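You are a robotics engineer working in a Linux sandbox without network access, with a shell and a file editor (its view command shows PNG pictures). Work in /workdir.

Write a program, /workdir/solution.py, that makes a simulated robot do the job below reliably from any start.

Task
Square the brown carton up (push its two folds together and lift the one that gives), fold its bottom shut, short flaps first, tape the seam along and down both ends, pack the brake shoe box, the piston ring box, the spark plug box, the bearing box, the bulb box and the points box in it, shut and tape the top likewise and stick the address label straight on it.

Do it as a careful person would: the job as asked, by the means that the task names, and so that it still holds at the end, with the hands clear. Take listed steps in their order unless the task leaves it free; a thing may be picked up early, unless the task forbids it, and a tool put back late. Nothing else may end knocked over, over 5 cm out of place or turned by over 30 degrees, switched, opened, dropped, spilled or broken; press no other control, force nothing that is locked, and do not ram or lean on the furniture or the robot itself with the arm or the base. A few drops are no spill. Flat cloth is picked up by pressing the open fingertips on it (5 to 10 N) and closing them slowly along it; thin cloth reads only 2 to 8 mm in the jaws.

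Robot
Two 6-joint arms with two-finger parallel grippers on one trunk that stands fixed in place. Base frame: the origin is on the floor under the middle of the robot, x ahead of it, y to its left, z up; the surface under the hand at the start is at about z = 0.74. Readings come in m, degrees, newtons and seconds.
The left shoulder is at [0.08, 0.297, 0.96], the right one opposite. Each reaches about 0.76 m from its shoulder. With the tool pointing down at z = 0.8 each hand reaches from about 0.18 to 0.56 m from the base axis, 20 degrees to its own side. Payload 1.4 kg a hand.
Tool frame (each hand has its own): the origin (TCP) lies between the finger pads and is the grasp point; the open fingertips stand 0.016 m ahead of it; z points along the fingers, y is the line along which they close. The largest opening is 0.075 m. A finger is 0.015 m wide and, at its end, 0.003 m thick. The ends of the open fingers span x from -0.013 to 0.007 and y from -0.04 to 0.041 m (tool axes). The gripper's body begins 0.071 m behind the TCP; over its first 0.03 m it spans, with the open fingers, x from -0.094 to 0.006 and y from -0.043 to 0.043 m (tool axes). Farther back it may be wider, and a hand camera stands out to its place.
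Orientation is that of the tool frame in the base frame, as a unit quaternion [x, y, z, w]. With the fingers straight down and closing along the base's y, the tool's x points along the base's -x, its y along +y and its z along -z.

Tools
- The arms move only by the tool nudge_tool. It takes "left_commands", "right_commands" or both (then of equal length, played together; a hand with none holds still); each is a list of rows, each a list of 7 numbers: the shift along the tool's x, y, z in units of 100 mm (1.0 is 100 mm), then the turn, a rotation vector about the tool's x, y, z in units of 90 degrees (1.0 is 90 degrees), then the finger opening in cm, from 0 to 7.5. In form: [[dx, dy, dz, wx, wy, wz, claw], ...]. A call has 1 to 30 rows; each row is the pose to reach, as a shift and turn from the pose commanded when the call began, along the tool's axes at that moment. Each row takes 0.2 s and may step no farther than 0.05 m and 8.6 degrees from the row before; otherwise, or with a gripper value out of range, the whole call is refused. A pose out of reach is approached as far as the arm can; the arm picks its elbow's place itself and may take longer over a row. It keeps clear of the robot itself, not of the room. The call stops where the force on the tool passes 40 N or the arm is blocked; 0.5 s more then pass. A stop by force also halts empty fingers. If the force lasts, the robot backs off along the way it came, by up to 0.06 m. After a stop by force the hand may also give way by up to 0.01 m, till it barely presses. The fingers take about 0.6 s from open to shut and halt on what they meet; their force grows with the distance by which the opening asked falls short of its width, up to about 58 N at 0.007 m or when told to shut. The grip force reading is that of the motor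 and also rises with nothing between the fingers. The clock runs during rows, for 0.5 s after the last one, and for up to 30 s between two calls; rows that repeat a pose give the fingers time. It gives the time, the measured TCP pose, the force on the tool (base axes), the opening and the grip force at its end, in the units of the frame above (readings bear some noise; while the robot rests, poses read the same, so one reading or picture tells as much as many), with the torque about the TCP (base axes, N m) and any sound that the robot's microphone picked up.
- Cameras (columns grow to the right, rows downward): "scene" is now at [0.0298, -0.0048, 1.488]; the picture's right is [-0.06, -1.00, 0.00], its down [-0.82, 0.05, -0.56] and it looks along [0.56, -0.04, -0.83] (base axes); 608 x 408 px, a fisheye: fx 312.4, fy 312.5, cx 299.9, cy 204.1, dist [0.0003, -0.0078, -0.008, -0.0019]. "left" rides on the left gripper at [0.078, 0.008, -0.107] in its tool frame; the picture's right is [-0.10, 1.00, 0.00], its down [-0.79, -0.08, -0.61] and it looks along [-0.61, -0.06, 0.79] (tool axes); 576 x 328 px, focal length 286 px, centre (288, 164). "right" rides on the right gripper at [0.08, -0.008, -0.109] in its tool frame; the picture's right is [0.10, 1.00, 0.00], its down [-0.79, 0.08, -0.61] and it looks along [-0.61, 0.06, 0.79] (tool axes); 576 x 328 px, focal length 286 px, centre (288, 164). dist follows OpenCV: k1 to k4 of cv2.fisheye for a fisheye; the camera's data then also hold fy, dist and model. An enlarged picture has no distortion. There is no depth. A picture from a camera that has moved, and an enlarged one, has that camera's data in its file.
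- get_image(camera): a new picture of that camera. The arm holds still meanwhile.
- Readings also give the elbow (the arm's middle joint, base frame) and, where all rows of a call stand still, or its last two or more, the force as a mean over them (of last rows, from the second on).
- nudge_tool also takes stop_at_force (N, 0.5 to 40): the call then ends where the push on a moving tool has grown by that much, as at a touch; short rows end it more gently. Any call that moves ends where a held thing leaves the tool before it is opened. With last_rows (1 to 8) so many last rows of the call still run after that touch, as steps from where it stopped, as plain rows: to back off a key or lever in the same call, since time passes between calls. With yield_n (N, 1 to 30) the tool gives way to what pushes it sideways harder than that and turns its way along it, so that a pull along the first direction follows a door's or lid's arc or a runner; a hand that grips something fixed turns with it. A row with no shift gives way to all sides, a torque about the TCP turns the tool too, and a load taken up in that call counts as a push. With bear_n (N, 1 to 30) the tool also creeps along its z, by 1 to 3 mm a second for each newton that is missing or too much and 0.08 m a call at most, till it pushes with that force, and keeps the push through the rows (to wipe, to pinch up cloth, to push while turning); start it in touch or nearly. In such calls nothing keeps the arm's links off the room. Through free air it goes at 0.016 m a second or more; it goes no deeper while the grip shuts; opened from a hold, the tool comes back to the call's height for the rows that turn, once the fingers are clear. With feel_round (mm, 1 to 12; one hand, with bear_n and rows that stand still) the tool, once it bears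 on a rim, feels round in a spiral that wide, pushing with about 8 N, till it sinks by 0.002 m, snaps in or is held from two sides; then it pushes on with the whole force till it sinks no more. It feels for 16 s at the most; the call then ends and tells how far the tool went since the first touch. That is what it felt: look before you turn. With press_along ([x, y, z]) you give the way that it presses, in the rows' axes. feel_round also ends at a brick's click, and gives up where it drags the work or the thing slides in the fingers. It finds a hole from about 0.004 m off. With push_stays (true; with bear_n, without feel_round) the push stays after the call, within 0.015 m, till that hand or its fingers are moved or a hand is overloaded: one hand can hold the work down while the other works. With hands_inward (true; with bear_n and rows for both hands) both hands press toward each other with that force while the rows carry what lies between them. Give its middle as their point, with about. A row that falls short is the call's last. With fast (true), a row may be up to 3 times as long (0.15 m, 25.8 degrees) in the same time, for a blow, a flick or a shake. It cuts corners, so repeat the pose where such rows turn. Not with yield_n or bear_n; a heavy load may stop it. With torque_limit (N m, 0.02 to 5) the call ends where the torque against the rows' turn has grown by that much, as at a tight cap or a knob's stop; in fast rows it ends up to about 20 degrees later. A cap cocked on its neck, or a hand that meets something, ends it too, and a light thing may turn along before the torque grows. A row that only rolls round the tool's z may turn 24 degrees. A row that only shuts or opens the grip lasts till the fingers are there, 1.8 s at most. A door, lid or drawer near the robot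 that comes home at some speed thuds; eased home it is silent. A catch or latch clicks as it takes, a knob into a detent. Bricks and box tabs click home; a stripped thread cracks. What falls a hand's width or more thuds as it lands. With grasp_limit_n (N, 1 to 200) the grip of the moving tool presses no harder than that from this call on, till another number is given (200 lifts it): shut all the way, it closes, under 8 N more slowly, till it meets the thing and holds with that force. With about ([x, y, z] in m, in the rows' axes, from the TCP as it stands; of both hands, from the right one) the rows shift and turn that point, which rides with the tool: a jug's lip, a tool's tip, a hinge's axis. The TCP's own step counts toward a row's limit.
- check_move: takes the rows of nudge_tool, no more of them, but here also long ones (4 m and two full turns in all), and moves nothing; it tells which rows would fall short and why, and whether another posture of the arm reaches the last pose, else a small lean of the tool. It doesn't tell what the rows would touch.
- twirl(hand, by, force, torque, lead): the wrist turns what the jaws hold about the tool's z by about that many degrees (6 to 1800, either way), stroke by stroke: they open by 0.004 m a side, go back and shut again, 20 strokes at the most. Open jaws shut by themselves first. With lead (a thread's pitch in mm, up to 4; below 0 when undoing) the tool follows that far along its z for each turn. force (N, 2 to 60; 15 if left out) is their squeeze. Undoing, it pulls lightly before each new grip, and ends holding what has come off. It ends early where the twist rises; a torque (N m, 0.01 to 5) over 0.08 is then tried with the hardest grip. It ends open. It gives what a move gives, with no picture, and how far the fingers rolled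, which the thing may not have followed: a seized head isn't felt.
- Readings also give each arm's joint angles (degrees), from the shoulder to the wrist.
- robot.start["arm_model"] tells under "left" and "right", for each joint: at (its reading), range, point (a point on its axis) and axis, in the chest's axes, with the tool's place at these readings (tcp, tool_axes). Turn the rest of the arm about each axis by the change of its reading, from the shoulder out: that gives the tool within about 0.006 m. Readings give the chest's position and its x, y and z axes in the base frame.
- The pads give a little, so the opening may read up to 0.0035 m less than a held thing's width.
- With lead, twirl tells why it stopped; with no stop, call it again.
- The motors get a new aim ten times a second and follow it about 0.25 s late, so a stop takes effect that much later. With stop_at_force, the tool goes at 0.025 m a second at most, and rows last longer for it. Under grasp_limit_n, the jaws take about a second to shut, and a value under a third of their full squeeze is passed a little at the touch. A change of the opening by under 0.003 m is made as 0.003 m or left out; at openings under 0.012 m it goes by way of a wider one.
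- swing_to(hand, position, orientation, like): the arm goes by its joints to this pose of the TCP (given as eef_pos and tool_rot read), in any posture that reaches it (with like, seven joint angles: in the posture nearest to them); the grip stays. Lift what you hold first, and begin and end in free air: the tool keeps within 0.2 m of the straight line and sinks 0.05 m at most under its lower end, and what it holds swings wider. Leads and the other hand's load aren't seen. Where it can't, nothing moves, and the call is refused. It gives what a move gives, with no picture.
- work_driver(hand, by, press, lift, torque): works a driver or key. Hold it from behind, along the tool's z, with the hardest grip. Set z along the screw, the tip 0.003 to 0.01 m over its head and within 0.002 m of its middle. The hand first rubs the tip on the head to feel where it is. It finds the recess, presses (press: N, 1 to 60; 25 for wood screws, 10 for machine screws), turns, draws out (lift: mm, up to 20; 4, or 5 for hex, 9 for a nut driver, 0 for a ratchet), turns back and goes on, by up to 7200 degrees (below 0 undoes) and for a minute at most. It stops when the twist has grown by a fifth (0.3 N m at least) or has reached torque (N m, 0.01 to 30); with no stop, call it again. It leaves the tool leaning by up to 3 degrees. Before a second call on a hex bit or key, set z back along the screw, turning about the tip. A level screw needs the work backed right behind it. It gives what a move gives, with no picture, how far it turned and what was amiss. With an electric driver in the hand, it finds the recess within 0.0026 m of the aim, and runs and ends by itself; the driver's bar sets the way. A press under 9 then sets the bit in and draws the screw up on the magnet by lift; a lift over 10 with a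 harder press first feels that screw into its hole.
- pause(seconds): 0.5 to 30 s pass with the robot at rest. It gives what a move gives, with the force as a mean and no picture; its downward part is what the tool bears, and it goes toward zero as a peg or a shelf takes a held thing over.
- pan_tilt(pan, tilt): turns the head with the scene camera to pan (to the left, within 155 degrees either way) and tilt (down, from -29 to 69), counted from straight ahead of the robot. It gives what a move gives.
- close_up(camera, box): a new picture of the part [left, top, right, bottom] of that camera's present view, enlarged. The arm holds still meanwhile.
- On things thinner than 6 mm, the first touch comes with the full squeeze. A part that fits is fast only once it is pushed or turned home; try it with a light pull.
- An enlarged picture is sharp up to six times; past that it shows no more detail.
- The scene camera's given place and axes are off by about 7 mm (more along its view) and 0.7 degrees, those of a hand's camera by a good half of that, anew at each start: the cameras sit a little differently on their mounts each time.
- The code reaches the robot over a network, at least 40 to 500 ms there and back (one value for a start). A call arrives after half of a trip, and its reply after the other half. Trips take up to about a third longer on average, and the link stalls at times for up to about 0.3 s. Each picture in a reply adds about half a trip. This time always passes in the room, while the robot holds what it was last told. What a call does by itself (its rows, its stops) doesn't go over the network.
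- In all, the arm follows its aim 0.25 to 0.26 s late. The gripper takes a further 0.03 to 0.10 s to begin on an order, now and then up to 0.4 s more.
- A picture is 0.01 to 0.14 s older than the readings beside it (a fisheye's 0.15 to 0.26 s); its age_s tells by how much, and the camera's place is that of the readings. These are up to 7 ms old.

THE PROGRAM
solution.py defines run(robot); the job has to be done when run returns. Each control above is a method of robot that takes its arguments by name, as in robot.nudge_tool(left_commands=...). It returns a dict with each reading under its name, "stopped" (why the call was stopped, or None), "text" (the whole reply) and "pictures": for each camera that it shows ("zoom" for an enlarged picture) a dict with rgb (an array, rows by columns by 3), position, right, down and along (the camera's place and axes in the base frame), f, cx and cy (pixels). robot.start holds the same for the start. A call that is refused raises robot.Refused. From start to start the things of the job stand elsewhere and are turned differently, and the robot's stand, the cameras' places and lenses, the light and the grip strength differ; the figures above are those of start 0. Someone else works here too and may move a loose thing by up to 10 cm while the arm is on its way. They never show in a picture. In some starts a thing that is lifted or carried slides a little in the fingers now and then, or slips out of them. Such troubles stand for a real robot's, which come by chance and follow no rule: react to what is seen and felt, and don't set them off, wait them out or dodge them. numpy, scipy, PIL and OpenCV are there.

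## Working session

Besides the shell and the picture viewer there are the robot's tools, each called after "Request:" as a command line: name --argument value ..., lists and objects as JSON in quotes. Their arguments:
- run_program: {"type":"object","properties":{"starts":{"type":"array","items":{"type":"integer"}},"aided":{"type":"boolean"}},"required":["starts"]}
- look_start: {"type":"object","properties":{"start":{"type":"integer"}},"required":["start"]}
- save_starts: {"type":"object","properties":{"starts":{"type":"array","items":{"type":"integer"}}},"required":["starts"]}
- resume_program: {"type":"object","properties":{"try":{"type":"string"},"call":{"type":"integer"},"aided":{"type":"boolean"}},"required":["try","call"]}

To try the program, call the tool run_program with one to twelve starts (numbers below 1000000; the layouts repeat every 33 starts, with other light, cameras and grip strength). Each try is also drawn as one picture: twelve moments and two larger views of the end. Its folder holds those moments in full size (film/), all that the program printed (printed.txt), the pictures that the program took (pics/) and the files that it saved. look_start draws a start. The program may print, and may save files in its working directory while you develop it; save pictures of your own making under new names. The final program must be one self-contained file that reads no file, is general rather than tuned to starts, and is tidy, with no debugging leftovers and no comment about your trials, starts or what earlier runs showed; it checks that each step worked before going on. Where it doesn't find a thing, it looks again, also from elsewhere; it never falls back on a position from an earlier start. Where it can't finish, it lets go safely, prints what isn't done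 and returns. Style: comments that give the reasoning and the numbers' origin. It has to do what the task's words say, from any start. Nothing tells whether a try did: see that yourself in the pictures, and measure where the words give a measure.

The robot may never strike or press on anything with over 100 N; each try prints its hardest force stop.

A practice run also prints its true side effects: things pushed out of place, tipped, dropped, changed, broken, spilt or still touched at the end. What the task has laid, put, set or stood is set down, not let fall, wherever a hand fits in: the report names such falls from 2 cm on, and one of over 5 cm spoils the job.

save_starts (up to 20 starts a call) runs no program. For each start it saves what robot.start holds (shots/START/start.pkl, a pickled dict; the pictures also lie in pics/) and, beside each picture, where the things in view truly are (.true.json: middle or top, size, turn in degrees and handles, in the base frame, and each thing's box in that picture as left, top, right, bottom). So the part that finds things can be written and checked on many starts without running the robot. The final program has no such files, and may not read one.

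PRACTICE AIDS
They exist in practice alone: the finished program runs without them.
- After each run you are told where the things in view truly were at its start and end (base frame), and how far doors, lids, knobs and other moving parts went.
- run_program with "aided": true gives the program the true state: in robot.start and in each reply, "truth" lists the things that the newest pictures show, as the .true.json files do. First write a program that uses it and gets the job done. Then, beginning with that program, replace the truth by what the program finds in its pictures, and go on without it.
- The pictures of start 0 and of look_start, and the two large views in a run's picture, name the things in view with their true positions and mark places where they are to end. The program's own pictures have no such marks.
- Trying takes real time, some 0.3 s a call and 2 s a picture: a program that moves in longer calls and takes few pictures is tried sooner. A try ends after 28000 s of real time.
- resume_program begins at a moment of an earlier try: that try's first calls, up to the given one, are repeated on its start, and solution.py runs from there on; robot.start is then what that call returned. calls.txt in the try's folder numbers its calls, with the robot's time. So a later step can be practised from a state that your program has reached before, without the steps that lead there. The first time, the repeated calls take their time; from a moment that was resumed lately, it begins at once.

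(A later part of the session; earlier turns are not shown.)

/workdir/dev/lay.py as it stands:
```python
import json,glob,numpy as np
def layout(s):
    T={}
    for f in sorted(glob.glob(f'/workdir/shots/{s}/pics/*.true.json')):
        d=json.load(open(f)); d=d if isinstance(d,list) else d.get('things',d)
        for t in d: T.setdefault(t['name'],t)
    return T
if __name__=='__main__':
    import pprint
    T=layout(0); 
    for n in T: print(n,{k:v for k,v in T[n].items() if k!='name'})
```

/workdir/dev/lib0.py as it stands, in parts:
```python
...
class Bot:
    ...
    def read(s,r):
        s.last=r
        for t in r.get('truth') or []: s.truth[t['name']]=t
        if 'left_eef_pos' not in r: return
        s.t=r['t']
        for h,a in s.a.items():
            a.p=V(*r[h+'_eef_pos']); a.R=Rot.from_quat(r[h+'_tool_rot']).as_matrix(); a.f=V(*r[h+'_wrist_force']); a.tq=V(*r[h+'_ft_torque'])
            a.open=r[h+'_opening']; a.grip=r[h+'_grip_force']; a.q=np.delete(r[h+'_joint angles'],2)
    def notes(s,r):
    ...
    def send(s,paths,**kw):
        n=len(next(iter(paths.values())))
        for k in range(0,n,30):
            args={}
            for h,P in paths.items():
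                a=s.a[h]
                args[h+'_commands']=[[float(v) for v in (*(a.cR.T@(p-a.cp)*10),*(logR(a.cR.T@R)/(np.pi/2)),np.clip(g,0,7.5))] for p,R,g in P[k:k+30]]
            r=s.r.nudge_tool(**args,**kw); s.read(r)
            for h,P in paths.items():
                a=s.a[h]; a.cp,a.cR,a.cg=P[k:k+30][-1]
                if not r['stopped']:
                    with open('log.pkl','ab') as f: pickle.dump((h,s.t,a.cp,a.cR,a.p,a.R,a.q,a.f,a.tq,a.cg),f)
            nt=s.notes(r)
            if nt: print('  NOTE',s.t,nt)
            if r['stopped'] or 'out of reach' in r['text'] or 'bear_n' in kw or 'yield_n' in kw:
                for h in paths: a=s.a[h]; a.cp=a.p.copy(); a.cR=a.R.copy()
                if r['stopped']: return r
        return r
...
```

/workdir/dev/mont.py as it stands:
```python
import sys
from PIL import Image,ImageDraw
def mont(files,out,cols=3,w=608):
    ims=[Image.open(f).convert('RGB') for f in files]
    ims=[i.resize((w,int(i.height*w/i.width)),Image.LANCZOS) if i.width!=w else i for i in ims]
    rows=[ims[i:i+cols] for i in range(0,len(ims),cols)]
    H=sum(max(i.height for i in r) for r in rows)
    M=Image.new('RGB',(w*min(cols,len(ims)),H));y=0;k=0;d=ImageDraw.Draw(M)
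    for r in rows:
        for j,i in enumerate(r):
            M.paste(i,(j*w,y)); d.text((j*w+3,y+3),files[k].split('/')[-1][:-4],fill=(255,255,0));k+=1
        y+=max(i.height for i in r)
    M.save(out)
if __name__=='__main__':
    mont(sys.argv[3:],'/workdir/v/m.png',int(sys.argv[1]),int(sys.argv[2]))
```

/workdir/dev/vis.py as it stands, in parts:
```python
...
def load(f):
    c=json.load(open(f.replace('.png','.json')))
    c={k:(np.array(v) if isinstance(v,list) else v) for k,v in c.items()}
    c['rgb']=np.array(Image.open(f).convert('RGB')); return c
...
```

```bash
mkdir -p /workdir/src; cd /workdir/src; cat > a_base.py <<'E'
"""Set up a flat carton, tape its bottom, pack six boxes, tape its top and label it.

The head camera finds every thing by fitting a model of it to an enlarged picture. Every step is
looked at afterwards and done again if it did not take. The arms are soft, so a force is applied
by aiming past the contact by what the joints give under that force.
Units: metres, degrees, newtons. Positions are in the base frame unless a comment says otherwise.
"""
from dataclasses import dataclass, field, replace
from itertools import product

import cv2
import numpy as np
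from scipy.optimize import least_squares
from scipy.spatial.distance import cdist
from scipy.spatial.transform import Rotation

# --------------------------------------------------------------------------------------- geometry

X, Y, Z = np.eye(3)
FLAT = np.array([1.0, 1.0, 0.0])  # multiplying by this drops the height
DOWN = np.diag([-1.0, 1.0, -1.0])  # tool pointing down, jaws closing along y, camera at the back
TABLE = 0.74


class Trouble(Exception):
    """A step went wrong in a way that calls for a new look and another attempt."""


def vec(*parts):
    return np.array(parts, float)


def norm(v):
    return np.linalg.norm(v, axis=-1)


def unit(v):
    return v / np.linalg.norm(v, axis=-1, keepdims=True)


def lerp(a, b, t):
    return np.asarray(a, float) * (1 - t) + np.asarray(b, float) * t


def cos(deg):
    return np.cos(np.radians(deg))


def sin(deg):
    return np.sin(np.radians(deg))


def heading(deg):
    return vec(cos(deg), sin(deg), 0)


def bearing(v):
    return np.degrees(np.arctan2(v[1], v[0]))


def wrap(deg, period=360):
    return (deg + period / 2) % period - period / 2


def rot(axis, deg):
    """Rotation matrix about an axis; an array of angles gives a stack of them."""
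    x, y, z = unit(axis)
    k = np.array([[0, -z, y], [z, 0, -x], [-y, x, 0]])
    a = np.radians(np.asarray(deg, float))[..., None, None]
    return np.eye(3) + np.sin(a) * k + (1 - np.cos(a)) * (k @ k)


def turn_between(a, b):
    """Rotation vector in degrees, in the axes of a, that turns a into b."""
    return Rotation.from_matrix(a.T @ b).as_rotvec(degrees=True)


def turned(rotvec):
    return Rotation.from_rotvec(rotvec, degrees=True).as_matrix()


def frame(z, y):
    """Axes with the given z, and y as near to the given one as it can be."""
    z = unit(z)
    x = unit(np.cross(y, z))
    return np.column_stack([x, np.cross(z, x), z])


def tilted(towards, tilt, roll):
    """Tool axes: tilted from straight down towards a bearing, then rolled about the fingers."""
    return rot(Z, towards) @ rot(Y, -tilt) @ DOWN @ rot(Z, roll)


@dataclass
class Block:
    """A cuboid. Spheres, here and below, are arrays whose last axis is x, y, z, radius."""

    centre: np.ndarray
    axes: np.ndarray
    half: np.ndarray

    def gap(self, spheres):
        d = np.abs((spheres[..., :3] - self.centre) @ self.axes) - self.half
        return norm(np.maximum(d, 0)) + np.minimum(d.max(-1), 0) - spheres[..., 3]

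    def corners(self):
        return self.centre + np.array(list(product((-1, 1), repeat=3))) * self.half @ self.axes.T

    def outline(self):
        """Corners, edge middles and face middles as spheres without a radius."""
        grid = np.array(list(product((-1, 0, 1), repeat=3)))
        return np.c_[self.centre + grid * self.half @ self.axes.T, np.zeros(len(grid))]


def placed(spheres, origin, axes):
    """Spheres given in a frame, in the frame around it."""
    return np.c_[origin + spheres[:, :3] @ axes.T, spheres[:, 3]]


E
cat > b_arm.py <<'E'
# ------------------------------------------------------------------------------------------- arms

# Joint ranges and link lengths are those of robot.start["arm_model"], less 2 degrees at each stop.
# The elbow (third joint) is straight at 13.8 degrees and is kept a little more bent than that.
JOINT_LOW = vec(-146, -86, 19, -86, 4, -116)
JOINT_HIGH = vec(171, 116, 173, 86, 176, 116)
UPPER_ARM, FOREARM, FOREARM_KINK, WRIST_LINK = 0.264, 0.25224, 13.761, 0.074
TIP_AHEAD = 0.016  # the fingertips stand this far ahead of the TCP
TIP_TO_WRIST = vec(-0.044, 0, -0.1823)  # in tool axes
STIFFNESS = vec(80, 80, 80, 10, 10, 10)  # N m per radian: how the joints give under a steady push
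WIDE = 0.075  # largest opening


def hand_spheres(opening):
    """The gripper in tool axes about the fingertips: wedge fingers, body, wrist, camera stalk."""
    spheres = []
    for z, back, thick in ((0, -0.006, 0.003), (-0.012, -0.015, 0.004), (-0.024, -0.025, 0.006),
                           (-0.036, -0.035, 0.01), (-0.049, -0.048, 0.014), (-0.061, -0.07, 0.019),
                           (-0.072, -0.094, 0.023)):
        spheres += [(x, side * (opening / 2 + thick), z, 0)
                    for x in np.linspace(back, 0.006, 3) for side in (-1, 1)]
    for x, side in product((-0.094, -0.044, 0.006), (-1, 0, 1)):
        spheres += [(x, side * max(0.043, opening / 2 + 0.026), -0.082, 0),
                    (x, side * 0.043, -0.111, 0)]
    spheres += [(-0.044, 0, z, 0.03) for z in (-0.096, -0.126, -0.151)]
    spheres += [(0.086, 0, -0.138, 0.018), (0.05, 0, -0.14, 0.007), (0.02, 0, -0.14, 0.007)]
    return np.array(spheres)


@dataclass
class Goal:
    """Where the fingertips are wanted, the opening (None keeps it), and the force to exert."""

    tip: np.ndarray
    axes: np.ndarray
    jaws: float = None
    push: np.ndarray = field(default_factory=lambda: np.zeros(3))

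    def moved(self, by, **changes):
        return replace(self, tip=self.tip + by, **changes)


@dataclass
class Load:
    """What a hand holds, in tool axes about the fingertips."""

    spheres: np.ndarray
    contact: np.ndarray = field(default_factory=lambda: np.zeros(3))  # where a push acts
    weight: float = 0.0
    centre: np.ndarray = field(default_factory=lambda: np.zeros(3))


class Arm:
    """Kinematics and state of one arm. Poses are those of the point between the fingertips."""

    def __init__(self, name):
        self.name = name
        self.side = 1 if name == "left" else -1
        self.base = vec(0.06, 0.3 * self.side, 0.96)
        self.flange = np.array([[1, 0, 0], [0, 0, -self.side], [0, self.side, 0]], float)
        self.trim = np.zeros(3)  # added to every aim, against friction and sag
        self.bias = np.zeros(3)  # true fingertips minus read ones
        self.load = None
        self.tip = self.axes = self.joints = self.force = self.opening = None  # readings
        self.aim = self.sent = None  # the goal last asked for, and the pose sent for it

    def read(self, reply):
        self.axes = Rotation.from_quat(reply[self.name + "_tool_rot"]).as_matrix()
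        self.tip = reply[self.name + "_eef_pos"] + self.axes[:, 2] * TIP_AHEAD + self.bias
        self.joints = self.inverse(self.tip, self.axes)
        self.force = np.array(reply[self.name + "_wrist_force"])
        self.opening = reply[self.name + "_opening"]

    def resync(self):
        """After a stop the robot takes the measured pose for the commanded one."""
        jaws = self.aim.jaws if self.aim else self.opening
        self.aim = Goal(self.tip, self.axes, jaws)
        self.sent = Goal(self.tip - self.bias, self.axes, jaws)
        self.trim = np.zeros(3)

    def chain(self, q):
        """For joint angles (one set or a stack): tip, tool axes, joint points and joint axes."""
        q = np.moveaxis(q, -1, 0)
        swivel = rot(Z, -self.side * q[0])
        up, across = swivel[..., 2], swivel[..., 1]
        upper, fore, link = (swivel @ rot(Y, a) for a in
                             (q[1], q[1] + q[2] - FOREARM_KINK, q[1] + q[2] + q[3]))
        shoulder = self.base + 0.02 * swivel[..., 0]
        elbow = shoulder + UPPER_ARM * upper[..., 2]
        cuff = elbow + FOREARM * fore[..., 2]
        wrist = cuff + WRIST_LINK * link[..., 2]
        axes = link @ rot(X, -self.side * q[4]) @ self.flange @ rot(Z, -self.side * q[5])
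        points = [self.base + 0 * wrist, shoulder, elbow, cuff, wrist, wrist]
        hinges = [-self.side * up, across, across, across, -self.side * link[..., 0],
                  -self.side * axes[..., 2]]
        return wrist - axes @ TIP_TO_WRIST, axes, np.stack(points, -2), np.stack(hinges, -2)

    def inverse(self, tip, axes):
        """Joint angles for a pose. Out of reach, the elbow comes out below its range."""
        reach = tip + axes @ TIP_TO_WRIST - self.base
        swivel = bearing(reach)
        local = rot(Z, -swivel) @ axes
        pitch = np.degrees(np.arctan2(local[0, 2], local[2, 2]))
        out = norm(reach[:2]) - 0.02 - WRIST_LINK * sin(pitch)
        up = reach[2] - WRIST_LINK * cos(pitch)
        bend = (out**2 + up**2 - UPPER_ARM**2 - FOREARM**2) / (2 * UPPER_ARM * FOREARM)
        elbow = np.degrees(np.arccos(np.clip(bend, -1, 1)))
        lift = np.degrees(np.arctan2(out, up)
                          - np.arctan2(FOREARM * sin(elbow), UPPER_ARM + FOREARM * cos(elbow)))
        elbow += FOREARM_KINK - 170 * max(0, bend - 1)
        hinge = vec(cos(pitch), 0, -sin(pitch)) @ local
        return vec(-self.side * swivel, lift, elbow, wrap(pitch - lift - elbow),
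                   np.degrees(np.arccos(np.clip(-self.side * local[1, 2], -1, 1))),
                   self.side * bearing(hinge))

    def slack(self, tip, axes):
        """Degrees left to the nearest joint stop in a pose; negative if it can't be reached."""
        q = self.inverse(tip, axes)
        return min((q - JOINT_LOW).min(), (JOINT_HIGH - q).min())

    def solve(self, tip, axes):
        """Joint angles within range. If need be the tool leans, so that the tip stays on target."""
        q = self.inverse(tip, axes)
        start = np.clip(q, JOINT_LOW, JOINT_HIGH)
        if np.array_equal(q, start):
            return q

        def miss(joints):
            there, held, _, _ = self.chain(joints)
            return np.r_[(there - tip) * 1e4, turn_between(axes, held)]  # 1 mm counts as 10 degrees

        return least_squares(miss, start, bounds=(JOINT_LOW - 1e-6, JOINT_HIGH + 1e-6), xtol=1e-4).x

    def command(self, goal):
        """The pose to send, so that the soft joints end up at the goal and exert its push."""
        q = self.solve(goal.tip + self.trim - self.bias, goal.axes)
        tip, axes, points, hinges = self.chain(q)
        forces = [(tip, goal.push)]
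        if self.load:
            forces = [(tip + axes @ self.load.contact, goal.push),
                      (tip + axes @ self.load.centre, Z * self.load.weight)]
        torque = sum((hinges * np.cross(at - points, force)).sum(1) for at, force in forces)
        q = np.clip(q + np.degrees(torque / STIFFNESS), JOINT_LOW - 1, JOINT_HIGH + 1)
        return Goal(*self.chain(q)[:2], goal.jaws)

    def spheres(self, q, opening=None):
        """The hand, its load and then, as the last 13, the links, for one or more postures."""
        tip, axes, points, hinges = self.chain(q)
        hand = hand_spheres(self.aim.jaws if opening is None else opening)
        if self.load:
            hand = np.vstack([hand, self.load.spheres])
        _, shoulder, elbow, cuff, wrist, _ = np.moveaxis(points, -2, 0)
        links = [wrist, wrist + hinges[..., 4, :] * self.side * 0.05, cuff]
        links += [lerp(a, b, t) for a, b in ((cuff, elbow), (elbow, shoulder))
                  for t in (0.2, 0.4, 0.6, 0.8, 1)]
        centres = np.concatenate([tip[..., None, :] + hand[:, :3] @ np.swapaxes(axes, -1, -2),
                                  np.stack(links, -2)], -2)
        radii = np.r_[hand[:, 3], 0.035, 0.035, [0.046] * 6, [0.05] * 5]
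        return np.concatenate([centres, centres[..., :1] * 0 + radii[:, None]], -1)

    def contact(self, pose=None):
        """The working point (the fingertips, or that of a held tool) in a pose or as read."""
        pose = pose or self
        return pose.tip + pose.axes @ self.load.contact if self.load else pose.tip

    def correct(self, along=np.eye(3), gain=0.7):
        """Trim away the present position error along those directions in which nothing touches."""
        error = self.contact(self.aim) - self.contact()
        for direction in along:
            self.trim = self.trim + gain * direction * np.clip(error @ direction, -0.012, 0.012)
        self.trim = np.clip(self.trim, -0.02, 0.02)
        return max(abs(error @ direction) for direction in along)


class Rig:
    """Both arms: straight moves in contact, and planned moves through free air."""

    def __init__(self, robot):
        self.robot = robot
        self.left, self.right = self.arms = Arm("left"), Arm("right")
        self.heard = []
        self.random = np.random.default_rng(0)
        self.read(robot.start)
        for arm in self.arms:
            arm.resync()

    def read(self, reply):
        if "left_eef_pos" in reply:
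            for arm in self.arms:
                arm.read(reply)
        for line in reply["text"].splitlines():
            if line.startswith("heard:"):
                self.heard += line[6:].replace(",", " ").split()
        return reply

    def pause(self, seconds):
        self.read(self.robot.pause(seconds=seconds))

    def send(self, poses, **options):
        """Play lists of poses {arm: [Goal]} together, split into the rows and calls allowed."""
        rows = {arm: [arm.sent] for arm in poses}
        for k in range(len(next(iter(poses.values())))):
            legs = {arm: (rows[arm][-1], poses[arm][k]) for arm in poses}
            count = max(steps(*leg, 0.035, 7.5) for leg in legs.values())
            for arm, leg in legs.items():
                rows[arm] += [blend(*leg, (i + 1) / count) for i in range(count)]
        for first in range(1, len(next(iter(rows.values()))), 30):
            commands = {arm.name + "_commands": [row(arm.sent, p) for p in path[first:first + 30]]
                        for arm, path in rows.items()}
            reply = self.read(self.robot.nudge_tool(**commands, **options))
            for arm, path in rows.items():
                arm.sent = path[first:first + 30][-1]
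            if reply["stopped"] or "out of reach" in reply["text"]:
                for arm in rows:
                    arm.resync()
                raise Trouble(reply["stopped"] or "a pose was out of reach")

    def move(self, paths, step=0.02, turn=6, hold=0, **options):
        """Straight lines through {arm: goal or list of goals}; step and turn are per 0.2 s row."""
        paths = {arm: path if isinstance(path, list) else [path] for arm, path in paths.items()}
        poses = {arm: [] for arm in paths}
        for goals in zip(*paths.values()):
            goals = [replace(goal, jaws=arm.aim.jaws) if goal.jaws is None else goal
                     for arm, goal in zip(paths, goals)]
            count = max(steps(arm.aim, goal, step, turn) for arm, goal in zip(paths, goals))
            for arm, goal in zip(paths, goals):
                poses[arm] += [arm.command(blend(arm.aim, goal, (i + 1) / count))
                               for i in range(count)]
                arm.aim = goal
        self.send({arm: path + path[-1:] * hold for arm, path in poses.items()}, **options)

    def settle(self, *arms, within=0.0015):
        """Trim the arms onto their aims; they have to be in free air."""
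        for _ in range(3):
            if max(arm.correct() for arm in arms) < within:
                break
            self.move({arm: arm.aim for arm in arms}, hold=1)

    def grip(self, arm, opening, force=200):
        self.move({arm: replace(arm.aim, jaws=opening)}, hold=4, grasp_limit_n=force)

    def clearance(self, arm, q, things, opening=None):
        """Least distance of the arm to the table, the things, the other arm and its own stand."""
        body = arm.spheres(q, opening)
        hand = body[..., :-13, :]
        gaps = [body[..., 2] - body[..., 3] - TABLE] + [thing.gap(body) for thing in things]
        gaps.append(norm(hand[..., :2]) - hand[..., 3] - 0.09)  # the head's mast
        gaps.append(norm(hand[..., :2] - arm.base[:2]) - hand[..., 3] - 0.075)  # own shoulder
        other = self.right if arm is self.left else self.left
        rival = other.spheres(other.joints)[::2]
        apart = cdist(body[..., :3].reshape(-1, 3), rival[:, :3]) - rival[:, 3]
        gaps.append(apart.min(1).reshape(body.shape[:-1]) - body[..., 3] - 0.012)
        return np.concatenate(gaps, -1).min(-1)

    def route(self, arm, start, end, things, opening):
        """Postures from start to end that keep 2 cm off everything, or less near the two ends."""
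        ends = np.array([start, end])
        tips, gaps = arm.chain(ends)[0], self.clearance(arm, ends, things, opening)

        def free(a, b):
            q = np.linspace(a, b, int(abs(b - a).max() / 2.5) + 2)
            needed = (gaps - 0.003 + 0.2 * cdist(arm.chain(q)[0], tips)).min(1)
            return (self.clearance(arm, q, things, opening) >= np.minimum(needed, 0.02)).all()

        if free(start, end):
            return [start, end]
        # Grow a random tree from either end, each node kept as the path that leads to it.
        trees = [[[start]], [[end]]]
        for k in range(2000):
            own, other = trees[k % 2], trees[1 - k % 2]
            path = own[self.random.integers(len(own))]
            q = np.clip(path[-1] + self.random.normal(0, 1, 6) * vec(9, 9, 9, 12, 12, 15),
                        JOINT_LOW, JOINT_HIGH)
            if not free(path[-1], q):
                continue
            own.append(path + [q])
            nearest = min(other, key=lambda p: norm(p[-1] - q))
            if free(q, nearest[-1]):
                path = (own[-1] + nearest[::-1])[::-1 if k % 2 else 1]
                short, i = [start], 0
                while i < len(path) - 1:
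                    i = next(j for j in range(len(path) - 1, i, -1)
                             if j == i + 1 or free(path[i], path[j]))
                    short.append(path[i])
                return short
        raise Trouble(f"no free way for the {arm.name} arm")

    def travel(self, arm, goal, things):
        """Go to a goal through free air, no part of the hand faster than 0.14 m/s."""
        goal = replace(goal, jaws=arm.aim.jaws) if goal.jaws is None else goal
        start, end = arm.solve(arm.aim.tip, arm.aim.axes), arm.solve(goal.tip, goal.axes)
        route = self.route(arm, start, end, things, max(goal.jaws, arm.aim.jaws))
        poses = []
        for a, b in zip(route, route[1:]):
            swept = norm(np.diff(arm.spheres(np.linspace(a, b, 5))[..., :3], axis=0)).sum(0).max()
            count = int(max(swept / 0.028, abs(b - a).max() / 7)) + 1
            poses += [Goal(*arm.chain(q)[:2], goal.jaws) for q in np.linspace(a, b, count + 1)[1:]]
        arm.trim = np.zeros(3)
        arm.aim = goal
        self.send({arm: [arm.command(pose) for pose in poses + poses[-1:]]})


def steps(a, b, step, turn):
    """How many rows it takes from one goal to the next; a force builds up by 3 N a row."""
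    return int(max(norm(b.tip - a.tip) / step, norm(turn_between(a.axes, b.axes)) / turn,
                   norm(b.push - a.push) / 3) - 1e-6) + 1


def blend(a, b, t):
    return Goal(lerp(a.tip, b.tip, t), a.axes @ turned(turn_between(a.axes, b.axes) * t), b.jaws,
                lerp(a.push, b.push, t))


def row(origin, pose):
    """A pose as a row of nudge_tool: the TCP's shift in 0.1 m, the turn in 90 degrees, cm."""
    shift = pose.tip - origin.tip - (pose.axes[:, 2] - origin.axes[:, 2]) * TIP_AHEAD
    return [*(shift @ origin.axes * 10).tolist(),
            *(turn_between(origin.axes, pose.axes) / 90).tolist(),
            float(np.clip(pose.jaws, 0, WIDE) * 100)]


E
cat > /tmp/t.py <<'E'
import time
exec(open('/workdir/src/a_base.py').read()+open('/workdir/src/b_arm.py').read())
O={}; exec(open('/workdir/dev/lib0.py').read()+open('/workdir/dev/lib1.py').read()+open('/workdir/dev/geo.py').read(),O)
rng=np.random.default_rng(0)
for h in ('left','right'):
    a=Arm(h); a.aim=Goal(0,0,0)
    for i in range(3):
        q=rng.uniform([-40,-20,60,-60,40,-90],[40,60,130,60,140,90]); t,R,P,A=a.chain(q); p,R2=O['fk'](h,q); P2,A2=O['axes_of'](h,q)
        print(abs(t-p-R2[:,2]*.016).max().round(5),abs(R-R2).max().round(5),abs(a.inverse(t,R)-q).max().round(3),abs(A-A2).max().round(4),abs(a.spheres(q)[-13:,:3]-O['body'](h,p,R2)[0][-13:,:3]).max().round(4))
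t=time.time(); q=a.solve(vec(.6,0,.9),DOWN); print(time.time()-t,q,a.chain(q)[0],turn_between(DOWN,a.chain(q)[1]))
t=time.time(); a.spheres(np.tile(q,(20,1))); print(time.time()-t)
E
python3 /tmp/t.py
```

```text
0.0 0.0 0.0 0.0 0.0
0.0 0.0 0.0 0.0 0.0
0.0 0.0 0.0 0.0 0.0
0.0 0.0 0.0 0.0 0.0
0.0 0.0 0.0 0.0 0.0
0.0 0.0 0.0 0.0 0.0
0.06434178352355957 [26.9792 67.7528 19.0019 59.2373 89.8636 29.9058] [ 0.5999 -0.      0.9   ] [-16.3153 -29.8431   2.7996]
0.0005483627319335938
```

```bash
cd /workdir/dev; cat > t9.py <<'E'
exec(open('/workdir/src/a_base.py').read()+open('/workdir/src/b_arm.py').read())
from lay import layout
np.set_printoptions(precision=3,suppress=True)
cam=vec(.03,0,1.49); PR=[];PL=[]
for s in range(33):
    T=layout(s)
    for n,t in T.items():
        c=vec(*t['centre']) if 'centre' in t else None
        if n=='address label': PR+=[c+(dx,dy,0) for dx in (-.06,.06) for dy in (-.04,.04)]
        if n=='brown carton': PR+=[c+(dx,dy,.02) for dx in (-.12,.18) for dy in (-.33,-.42)]
        if n.endswith(' box'): PL.append(c)
def occl(a,q,P):
    S=a.spheres(q,0.); d=unit(P-cam); v=S[:,:3]-cam; t=v@d.T
    return (np.sqrt(np.maximum((v**2).sum(1)[:,None]-t**2,0))-S[:,3:]).min(0),S
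for h,P in (('right',np.array(PR)),('left',np.array(PL))):
    a=Arm(h); rng=np.random.default_rng(0); out=[]
    for i in range(6000):
        tip=rng.uniform([.1,.25,.95],[.3,.6,1.15])*[1,a.side,1]; y=rng.uniform(-90,90); b=rng.uniform(-30,30); R=tilted(y,b,0)
        if a.slack(tip,R)<10: continue
        o,S=occl(a,a.inverse(tip,R),P)
        if h=='right' and (S[:,1]-S[:,3]).min()<-.385: continue
        if (norm(S[:-13,:2]-a.base[:2])-S[:-13,3]).min()<.085: continue
        out.append((round(np.minimum(o,.02).mean(),4),round(o.min(),3),tip,round(y),round(b),a.inverse(tip,R).round()))
    for o in sorted(out,key=lambda o:-o[0])[:5]: print(o)
E
python3 t9.py
```

```text
(np.float64(0.0166), np.float64(-0.021), array([ 0.288, -0.314,  0.997]), -25, 13, array([ -4., -12., 107.,  73.,  95.,  21.]))
(np.float64(0.0162), np.float64(-0.027), array([ 0.287, -0.317,  1.008]), -43, 26, array([  3., -20., 112.,  70., 108.,  43.]))
(np.float64(0.0155), np.float64(-0.025), array([ 0.294, -0.31 ,  1.006]), -35, 27, array([  4., -21., 114.,  66., 107.,  36.]))
(np.float64(0.0153), np.float64(-0.026), array([ 0.299, -0.316,  0.98 ]), 2, 16, array([ -4., -13., 112.,  65.,  88.,  -6.]))
(np.float64(0.015), np.float64(-0.031), array([ 0.243, -0.321,  0.957]), 23, 3, array([ -2., -13., 117.,  73.,  89., -25.]))
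(np.float64(0.02), np.float64(0.062), array([0.285, 0.589, 0.953]), 65, 29, array([-50.,   3., 107.,  43.,  97.,  14.]))
(np.float64(0.02), np.float64(0.068), array([0.22 , 0.587, 0.964]), 0, 15, array([-61.,  10.,  93.,  70.,  77., -61.]))
(np.float64(0.02), np.float64(0.068), array([0.185, 0.557, 0.967]), 38, 17, array([-65.,  -4., 107.,  61.,  82., -27.]))
(np.float64(0.02), np.float64(0.064), array([0.249, 0.548, 0.978]), 37, 19, array([-54.,  -0., 102.,  60.,  84., -16.]))
(np.float64(0.02), np.float64(0.058), array([0.296, 0.545, 1.035]), 86, 28, array([-40.,   3.,  86.,  70., 110.,  42.]))
```

```bash
cd /workdir/src; cat > x_exp1.py <<'E'
import pickle
np.set_printoptions(precision=4,suppress=True,linewidth=200)
def run(robot):
    rig=Rig(robot); L,R=rig.arms; LOG=[]; truth={}
    head=rig.read(robot.pan_tilt(pan=0,tilt=55)); cam=rig.read(robot.get_image(camera='scene'))['pictures']['scene']
    def zoom(P,size,tag,arm=None):
        d=P-cam['position']; v=vec(d@cam['right'],d@cam['down']); th=np.arctan2(norm(v),d@cam['along']); u=vec(cam['cx'],cam['cy'])+cam['f']*th*unit(v); r=size/2*cam['f']/norm(d)
        rep=rig.read(robot.close_up(camera='scene',box=[int(max(0,u[0]-r)),int(max(0,u[1]-r)),int(min(608,u[0]+r)),int(min(408,u[1]+r))]))
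        for t in rep['truth']: truth[t['name']]=t
        pic=dict(rep['pictures']['zoom']); pic['rgb']=cv2.imencode('.png',pic['rgb'])[1]
        LOG.append(dict(tag=tag,pic=pic,truth=rep['truth'],arms={a.name:(a.tip,a.axes,a.joints,a.opening) for a in rig.arms},arm=arm))
    rest={L:Goal(vec(.2,.55,.97),tilted(40,18,0),0),R:Goal(vec(.29,-.315,1.),tilted(-30,20,0),0)}
    for a in rig.arms: rig.travel(a,rest[a],[])
    zoom(vec(.45,0,.74),.8,'mid'); zoom(vec(.5,.3,.74),.7,'left'); zoom(vec(.52,-.38,.77),.6,'right')
    t=truth['brown carton']; R0=rot(Z,t['yaw']+90); c=vec(*t['centre'])-R0[:,1]*.075
    zoom(c,.5,'flat')
    for n in list(truth):
        if n.endswith(' box'): zoom(vec(*truth[n]['centre']),.16,n)
    for a in rig.arms:
        s=a.side
        for (u,v),z,ax in (((-.03,.08),.78,tilted(-s*90,50,-s*90)),((.07,.08),.78,tilted(-s*90,50,-s*130)),((.07,-.08),.78,tilted(-s*70,55,-s*70)),((-.06,-.08),.78,tilted(-s*90,50,-s*90)),((0,0),.78,tilted(-s*90,45,-s*130)),((0,0),.9,tilted(-s*90,45,-s*130)),((.07,0),.9,tilted(-s*80,50,-s*110)),((0,.1),.78,tilted(-s*90,20,-s*90)),((-.04,.06),.78,DOWN),((0,.05),.85,tilted(-s*90,50,-s*40))):
            P=c+R0@vec(u,v*s,0); P=lerp(P,cam['position'],(z-P[2])/(cam['position'][2]-P[2]))
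            rig.travel(a,Goal(P,ax,0),[]); rig.settle(a); zoom(a.tip,.13,'tip',a.name)
        rig.travel(a,rest[a],[])
    pickle.dump(LOG,open('log.pkl','wb'))
E
cat a_base.py b_arm.py x_exp1.py > ../solution.py
```

```text
(no output)
```

Request:
run_program --starts '[0,4,6,20]' --aided true

```text
start 0: the program ran to its end; ended at 96 s after 81 calls; force stops 0; side effects: none; picture: runs/047_start0/film.png
truly, at the start (base frame, m): brown carton middle [0.344, 0.078, 0.742], turned -83.0 degrees; brake shoe box middle [0.569, 0.407, 0.758], turned 79.0 degrees; brown carton inside top [0.299, 0.073, 0.818], turned -83.0 degrees; piston ring box middle [0.601, 0.225, 0.749], turned -52.0 degrees; spark plug box middle [0.479, 0.257, 0.753], turned 71.0 degrees; bearing box middle [0.683, 0.36, 0.751], turned 177.0 degrees; bulb box middle [0.35, 0.361, 0.759], turned -169.0 degrees; points box middle [0.346, 0.254, 0.752], turned 110.0 degrees; address label middle [0.535, -0.438, 0.815], turned -96.0 degrees; brown carton back bottom flap middle [0.273, -0.081, 0.751], turned to 0.0 degrees (shut 90.0, open 0.0); brown carton back wall middle [0.361, -0.071, 0.751], turned to 178.0 degrees (shut 90.0, open 0.0); brown carton front bottom flap middle [0.255, 0.068, 0.742], turned to 0.0 degrees (shut 90.0, open 0.0); brown carton left bottom flap middle [0.255, 0.103, 0.748], turned to 0.0 degrees (shut 90.0, open 0.0); brown carton left wall middle [0.339, 0.113, 0.748], turned to 2.0 degrees (shut 90.0, open 0.0); brown carton back top flap middle [0.449, -0.06, 0.751], turned to 0.0 degrees (shut 90.0, open 0.0); brown carton left top flap middle [0.424, 0.123, 0.748], turned to 0.0 degrees (shut 90.0, open 0.0)
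truly, at the end (base frame, m): brown carton middle [0.344, 0.078, 0.742], turned -83.0 degrees; brake shoe box middle [0.569, 0.407, 0.758], turned 79.0 degrees; brown carton inside top [0.299, 0.073, 0.818], turned -83.0 degrees; piston ring box middle [0.601, 0.225, 0.749], turned -52.0 degrees; spark plug box middle [0.479, 0.257, 0.753], turned 71.0 degrees; bearing box middle [0.683, 0.36, 0.751], turned 177.0 degrees; bulb box middle [0.35, 0.361, 0.759], turned -169.0 degrees; points box middle [0.346, 0.254, 0.752], turned 110.0 degrees; address label middle [0.535, -0.438, 0.815], turned -96.0 degrees; red tape gun middle [0.428, -0.282, 0.769], turned 6.0 degrees; steel plate middle [0.393, 0.64, 0.753], turned -80.0 degrees; brown carton back bottom flap middle [0.273, -0.081, 0.751], turned to 0.0 degrees (shut 90.0, open 0.0); brown carton back wall middle [0.361, -0.071, 0.751], turned to 178.0 degrees (shut 90.0, open 0.0); plate rest middle [0.468, 0.64, 0.746], turned -90.0 degrees; brown carton right top flap middle [0.45, -0.096, 0.744], turned to -0.0 degrees (shut 90.0, open 0.0); clutch hub middle [0.398, 0.785, 0.754], turned -78.0 degrees
truly, parts that move: brown carton back bottom flap turns from 90 (shut) to 0 (open) degrees: 0 at the start, 0 to 0 on the way, 0 at the end; brown carton back wall turns from 90 (shut) to 0 (open) degrees: 178 at the start, 178 to 178 on the way, 178 at the end; brown carton front bottom flap turns from 90 (shut) to 0 (open) degrees: 0 at the start, 0 to 0 on the way, 0 at the end; brown carton left bottom flap turns from 90 (shut) to 0 (open) degrees: 0 at the start, 0 to 0 on the way, 0 at the end; brown carton left wall turns from 90 (shut) to 0 (open) degrees: 2 at the start, 2 to 2 on the way, 2 at the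 end; brown carton back top flap turns from 90 (shut) to 0 (open) degrees: 0 at the start, 0 to 0 on the way, 0 at the end; brown carton left top flap turns from 90 (shut) to 0 (open) degrees: 0 at the start, 0 to 0 on the way, 0 at the end; brown carton front top flap turns from 90 (shut) to 0 (open) degrees: 0 at the start, 0 to 0 on the way, 0 at the end

start 4: the program ran to its end; ended at 118 s after 102 calls; force stops 0; side effects: none; picture: runs/047_start4/film.png
truly, at the start (base frame, m): brake shoe box middle [0.725, 0.493, 0.758], turned 98.0 degrees; brown carton inside top [0.483, 0.155, 0.818], turned -90.0 degrees; piston ring box middle [0.717, 0.002, 0.749], turned 22.0 degrees; spark plug box middle [0.578, 0.334, 0.753], turned 83.0 degrees; bearing box middle [0.688, 0.346, 0.751], turned -96.0 degrees; bulb box middle [0.42, 0.503, 0.759], turned -20.0 degrees; points box middle [0.414, 0.425, 0.752], turned 125.0 degrees; address label middle [0.643, -0.325, 0.815], turned -90.0 degrees; brown carton back bottom flap middle [0.439, 0.005, 0.751], turned to 0.0 degrees (shut 90.0, open 0.0); brown carton right bottom flap middle [0.443, -0.03, 0.744], turned to -0.0 degrees (shut 90.0, open 0.0); brown carton left bottom flap middle [0.443, 0.19, 0.748], turned to 0.0 degrees (shut 90.0, open 0.0); brown carton front bottom flap middle [0.439, 0.155, 0.742], turned to 0.0 degrees (shut 90.0, open 0.0); brown carton back wall middle [0.528, 0.005, 0.751], turned to 178.0 degrees (shut 90.0, open 0.0); brown carton left wall middle [0.528, 0.19, 0.748], turned to 2.0 degrees (shut 90.0, open 0.0); red tape gun middle [0.562, -0.198, 0.769], turned 5.0 degrees; brown carton back top flap middle [0.617, 0.005, 0.751], turned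 to 0.0 degrees (shut 90.0, open 0.0)
truly, at the end (base frame, m): brown carton middle [0.526, 0.163, 0.742], turned -88.0 degrees; brake shoe box middle [0.725, 0.493, 0.758], turned 98.0 degrees; brown carton inside top [0.481, 0.162, 0.818], turned -88.0 degrees; piston ring box middle [0.717, 0.002, 0.749], turned 22.0 degrees; spark plug box middle [0.578, 0.334, 0.753], turned 83.0 degrees; bearing box middle [0.688, 0.346, 0.751], turned -96.0 degrees; bulb box middle [0.42, 0.503, 0.759], turned -20.0 degrees; points box middle [0.414, 0.425, 0.752], turned 125.0 degrees; address label middle [0.643, -0.325, 0.815], turned -90.0 degrees; red tape gun middle [0.562, -0.198, 0.769], turned 5.0 degrees; steel plate middle [0.493, 0.74, 0.753], turned -80.0 degrees; brown carton right bottom flap middle [0.446, -0.024, 0.744], turned to -0.0 degrees (shut 90.0, open 0.0); brown carton back bottom flap middle [0.441, 0.011, 0.751], turned to 0.0 degrees (shut 90.0, open 0.0)
truly, parts that move: brown carton back bottom flap turns from 90 (shut) to 0 (open) degrees: 0 at the start, 0 to 0 on the way, 0 at the end; brown carton right bottom flap turns from 90 (shut) to 0 (open) degrees: -0 at the start, -0 to -0 on the way, -0 at the end; brown carton left bottom flap turns from 90 (shut) to 0 (open) degrees: 0 at the start, 0 to 0 on the way, 0 at the end; brown carton front bottom flap turns from 90 (shut) to 0 (open) degrees: 0 at the start, 0 to 0 on the way, 0 at the end; brown carton back wall turns from 90 (shut) to 0 (open) degrees: 178 at the start, 178 to 178 on the way, 178 at the end; brown carton left wall turns from 90 (shut) to 0 (open) degrees: 2 at the start, 2 to 2 on the way, 2 at the end; brown carton back top flap turns from 90 (shut) to 0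 (open) degrees: 0 at the start, 0 to 0.1 on the way, 0.1 at the end; brown carton left top flap turns from 90 (shut) to 0 (open) degrees: 0 at the start, 0 to 0.4 on the way, 0.4 at the end

start 6: the program ran to its end; ended at 109 s after 82 calls; force stops 0; side effects: none; picture: runs/047_start6/film.png
truly, at the start (base frame, m): brown carton middle [0.428, 0.005, 0.742], turned -90.0 degrees; brake shoe box middle [0.633, 0.356, 0.758], turned 139.0 degrees; brown carton inside top [0.383, 0.005, 0.818], turned -90.0 degrees; piston ring box middle [0.319, 0.185, 0.749], turned -45.0 degrees; spark plug box middle [0.647, 0.238, 0.753], turned -120.0 degrees; bearing box middle [0.596, -0.023, 0.751], turned -162.0 degrees; bulb box middle [0.289, 0.289, 0.759], turned -14.0 degrees; points box middle [0.382, 0.402, 0.752], turned -140.0 degrees; address label middle [0.543, -0.475, 0.815], turned -90.0 degrees; brown carton back bottom flap middle [0.339, -0.145, 0.751], turned to 0.0 degrees (shut 90.0, open 0.0); brown carton front bottom flap middle [0.339, 0.005, 0.742], turned to 0.0 degrees (shut 90.0, open 0.0); brown carton left bottom flap middle [0.343, 0.04, 0.748], turned to 0.0 degrees (shut 90.0, open 0.0); brown carton left wall middle [0.428, 0.04, 0.748], turned to 2.0 degrees (shut 90.0, open 0.0); brown carton back wall middle [0.428, -0.145, 0.751], turned to 178.0 degrees (shut 90.0, open 0.0); brown carton left top flap middle [0.513, 0.04, 0.748], turned to 0.0 degrees (shut 90.0, open 0.0); brown carton front top flap middle [0.517, 0.005, 0.742], turned to 0.0 degrees (shut 90.0, open 0.0)
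truly, at the end (base frame, m): brown carton middle [0.428, 0.005, 0.742], turned -90.0 degrees; brake shoe box middle [0.633, 0.356, 0.758], turned 139.0 degrees; brown carton inside top [0.383, 0.005, 0.818], turned -90.0 degrees; piston ring box middle [0.319, 0.185, 0.749], turned -45.0 degrees; spark plug box middle [0.647, 0.238, 0.753], turned -120.0 degrees; bearing box middle [0.596, -0.023, 0.751], turned -162.0 degrees; bulb box middle [0.289, 0.289, 0.759], turned -14.0 degrees; points box middle [0.382, 0.402, 0.752], turned -140.0 degrees; address label middle [0.543, -0.475, 0.815], turned -90.0 degrees; steel plate middle [0.393, 0.59, 0.753], turned -80.0 degrees; brown carton back bottom flap middle [0.339, -0.145, 0.751], turned to 0.0 degrees (shut 90.0, open 0.0); red tape gun middle [0.462, -0.348, 0.769], turned 5.0 degrees; brown carton back wall middle [0.428, -0.145, 0.751], turned to 178.0 degrees (shut 90.0, open 0.0); clutch hub middle [0.398, 0.735, 0.754], turned -78.0 degrees; plate rest middle [0.468, 0.59, 0.746], turned -90.0 degrees; brown carton back top flap middle [0.517, -0.145, 0.751], turned to 0.0 degrees (shut 90.0, open 0.0)
truly, parts that move: brown carton back bottom flap turns from 90 (shut) to 0 (open) degrees: 0 at the start, 0 to 0 on the way, 0 at the end; brown carton front bottom flap turns from 90 (shut) to 0 (open) degrees: 0 at the start, 0 to 0 on the way, 0 at the end; brown carton left bottom flap turns from 90 (shut) to 0 (open) degrees: 0 at the start, 0 to 0 on the way, 0 at the end; brown carton left wall turns from 90 (shut) to 0 (open) degrees: 2 at the start, 2 to 2 on the way, 2 at the end; brown carton back wall turns from 90 (shut) to 0 (open) degrees: 178 at the start, 178 to 178 on the way, 178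 at the end; brown carton left top flap turns from 90 (shut) to 0 (open) degrees: 0 at the start, 0 to 0 on the way, 0 at the end; brown carton front top flap turns from 90 (shut) to 0 (open) degrees: 0 at the start, 0 to 0 on the way, 0 at the end; brown carton back top flap turns from 90 (shut) to 0 (open) degrees: 0 at the start, 0 to 0 on the way, 0 at the end

start 20: the program crashed; ended at 90 s after 60 calls; force stops 0; side effects: none; picture: runs/047_start20/film.png
truly, at the start (base frame, m): brown carton middle [0.332, -0.004, 0.742], turned -88.0 degrees; brake shoe box middle [0.543, 0.345, 0.758], turned -36.0 degrees; brown carton inside top [0.288, -0.005, 0.818], turned -88.0 degrees; piston ring box middle [0.503, 0.223, 0.749], turned -134.0 degrees; spark plug box middle [0.398, 0.263, 0.753], turned -32.0 degrees; bearing box middle [0.554, 0.105, 0.751], turned 5.0 degrees; bulb box middle [0.371, 0.378, 0.759], turned 149.0 degrees; points box middle [0.252, 0.191, 0.752], turned 12.0 degrees; address label middle [0.625, -0.453, 0.815], turned -52.0 degrees; brown carton back wall middle [0.337, -0.154, 0.751], turned to 178.0 degrees (shut 90.0, open 0.0); brown carton back bottom flap middle [0.248, -0.157, 0.751], turned to 0.0 degrees (shut 90.0, open 0.0); brown carton back top flap middle [0.426, -0.151, 0.751], turned to 0.0 degrees (shut 90.0, open 0.0); brown carton front bottom flap middle [0.243, -0.007, 0.742], turned to 0.0 degrees (shut 90.0, open 0.0); brown carton left wall middle [0.331, 0.031, 0.748], turned to 2.0 degrees (shut 90.0, open 0.0); brown carton left bottom flap middle [0.246, 0.028, 0.748], turned to 0.0 degrees (shut 90.0, open 0.0); brown carton front top flap middle [0.421, -0.001, 0.742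], turned to 0.0 degrees (shut 90.0, open 0.0)
truly, at the end (base frame, m): brown carton middle [0.332, -0.004, 0.742], turned -88.0 degrees; brake shoe box middle [0.543, 0.345, 0.758], turned -36.0 degrees; brown carton inside top [0.288, -0.005, 0.818], turned -88.0 degrees; piston ring box middle [0.503, 0.223, 0.749], turned -134.0 degrees; spark plug box middle [0.398, 0.263, 0.753], turned -32.0 degrees; bearing box middle [0.554, 0.105, 0.751], turned 5.0 degrees; bulb box middle [0.371, 0.378, 0.759], turned 149.0 degrees; points box middle [0.252, 0.191, 0.752], turned 12.0 degrees; address label middle [0.625, -0.453, 0.815], turned -52.0 degrees; brown carton front bottom flap middle [0.243, -0.007, 0.742], turned to 0.0 degrees (shut 90.0, open 0.0); brown carton left bottom flap middle [0.246, 0.028, 0.748], turned to 0.0 degrees (shut 90.0, open 0.0); brown carton left wall middle [0.331, 0.031, 0.748], turned to 2.0 degrees (shut 90.0, open 0.0); brown carton back bottom flap middle [0.248, -0.157, 0.751], turned to 0.0 degrees (shut 90.0, open 0.0); brown carton left top flap middle [0.416, 0.034, 0.748], turned to 0.0 degrees (shut 90.0, open 0.0); brown carton front top flap middle [0.421, -0.001, 0.742], turned to 0.0 degrees (shut 90.0, open 0.0); brown carton back wall middle [0.337, -0.154, 0.751], turned to 178.0 degrees (shut 90.0, open 0.0)
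truly, parts that move: brown carton back wall turns from 90 (shut) to 0 (open) degrees: 178 at the start, 178 to 178 on the way, 178 at the end; brown carton back bottom flap turns from 90 (shut) to 0 (open) degrees: 0 at the start, 0 to 0 on the way, 0 at the end; brown carton back top flap turns from 90 (shut) to 0 (open) degrees: 0 at the start, 0 to 0 on the way, 0 at the end; brown carton front bottom flap turns from 90 (shut) to 0 (open) degrees: 0 at the start, 0 to 0 on the way, 0 at the end; brown carton left wall turns from 90 (shut) to 0 (open) degrees: 2 at the start, 2 to 2 on the way, 2 at the end; brown carton left bottom flap turns from 90 (shut) to 0 (open) degrees: 0 at the start, 0 to 0 on the way, 0 at the end; brown carton front top flap turns from 90 (shut) to 0 (open) degrees: 0 at the start, 0 to 0 on the way, 0 at the end; brown carton left top flap turns from 90 (shut) to 0 (open) degrees: 0 at the start, 0 to 0 on the way, 0 at the end
Traceback (most recent call last):
  File "solution.py", line 463, in run
    rig.travel(a,Goal(P,ax,0),[]); rig.settle(a); zoom(a.tip,.13,'tip',a.name)
    ~~~~~~~~~~^^^^^^^^^^^^^^^^^^^
  File "solution.py", line 419, in travel
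    self.send({arm: [arm.command(pose) for pose in poses + poses[-1:]]})
    ~~~~~~~~~^^^^^^^^^^^^^^^^^^^^^^^^^^^^^^^^^^^^^^^^^^^^^^^^^^^^^^^^^^^
  File "solution.py", line 335, in send
    raise Trouble(reply["stopped"] or "a pose was out of reach")
<run_path>.Trouble: a pose was out of reach
```

```bash
cd /workdir; tail -4 runs/047_start20/calls.txt; ls runs/047_start20 runs/047_start6/pics | head -20; python3 dev/mont.py 7 190 $(ls runs/047_start6/pics/*zoom.png | tail -20) $(ls runs/047_start0/pics/*zoom.png | tail -20 | head -8)
```

```text
57 86.8 s nudge_tool
58 88.0 s nudge_tool
59 88.3 s close_up
60 90.3 s nudge_tool
runs/047_start20:
calls.txt
film
film.png
pics
printed.txt
solution.py

runs/047_start6/pics:
000_left.json
000_left.png
000_right.json
000_right.png
000_scene.json
000_scene.png
002_scene.json
002_scene.png
006_zoom.json
006_zoom.png
007_zoom.json
```

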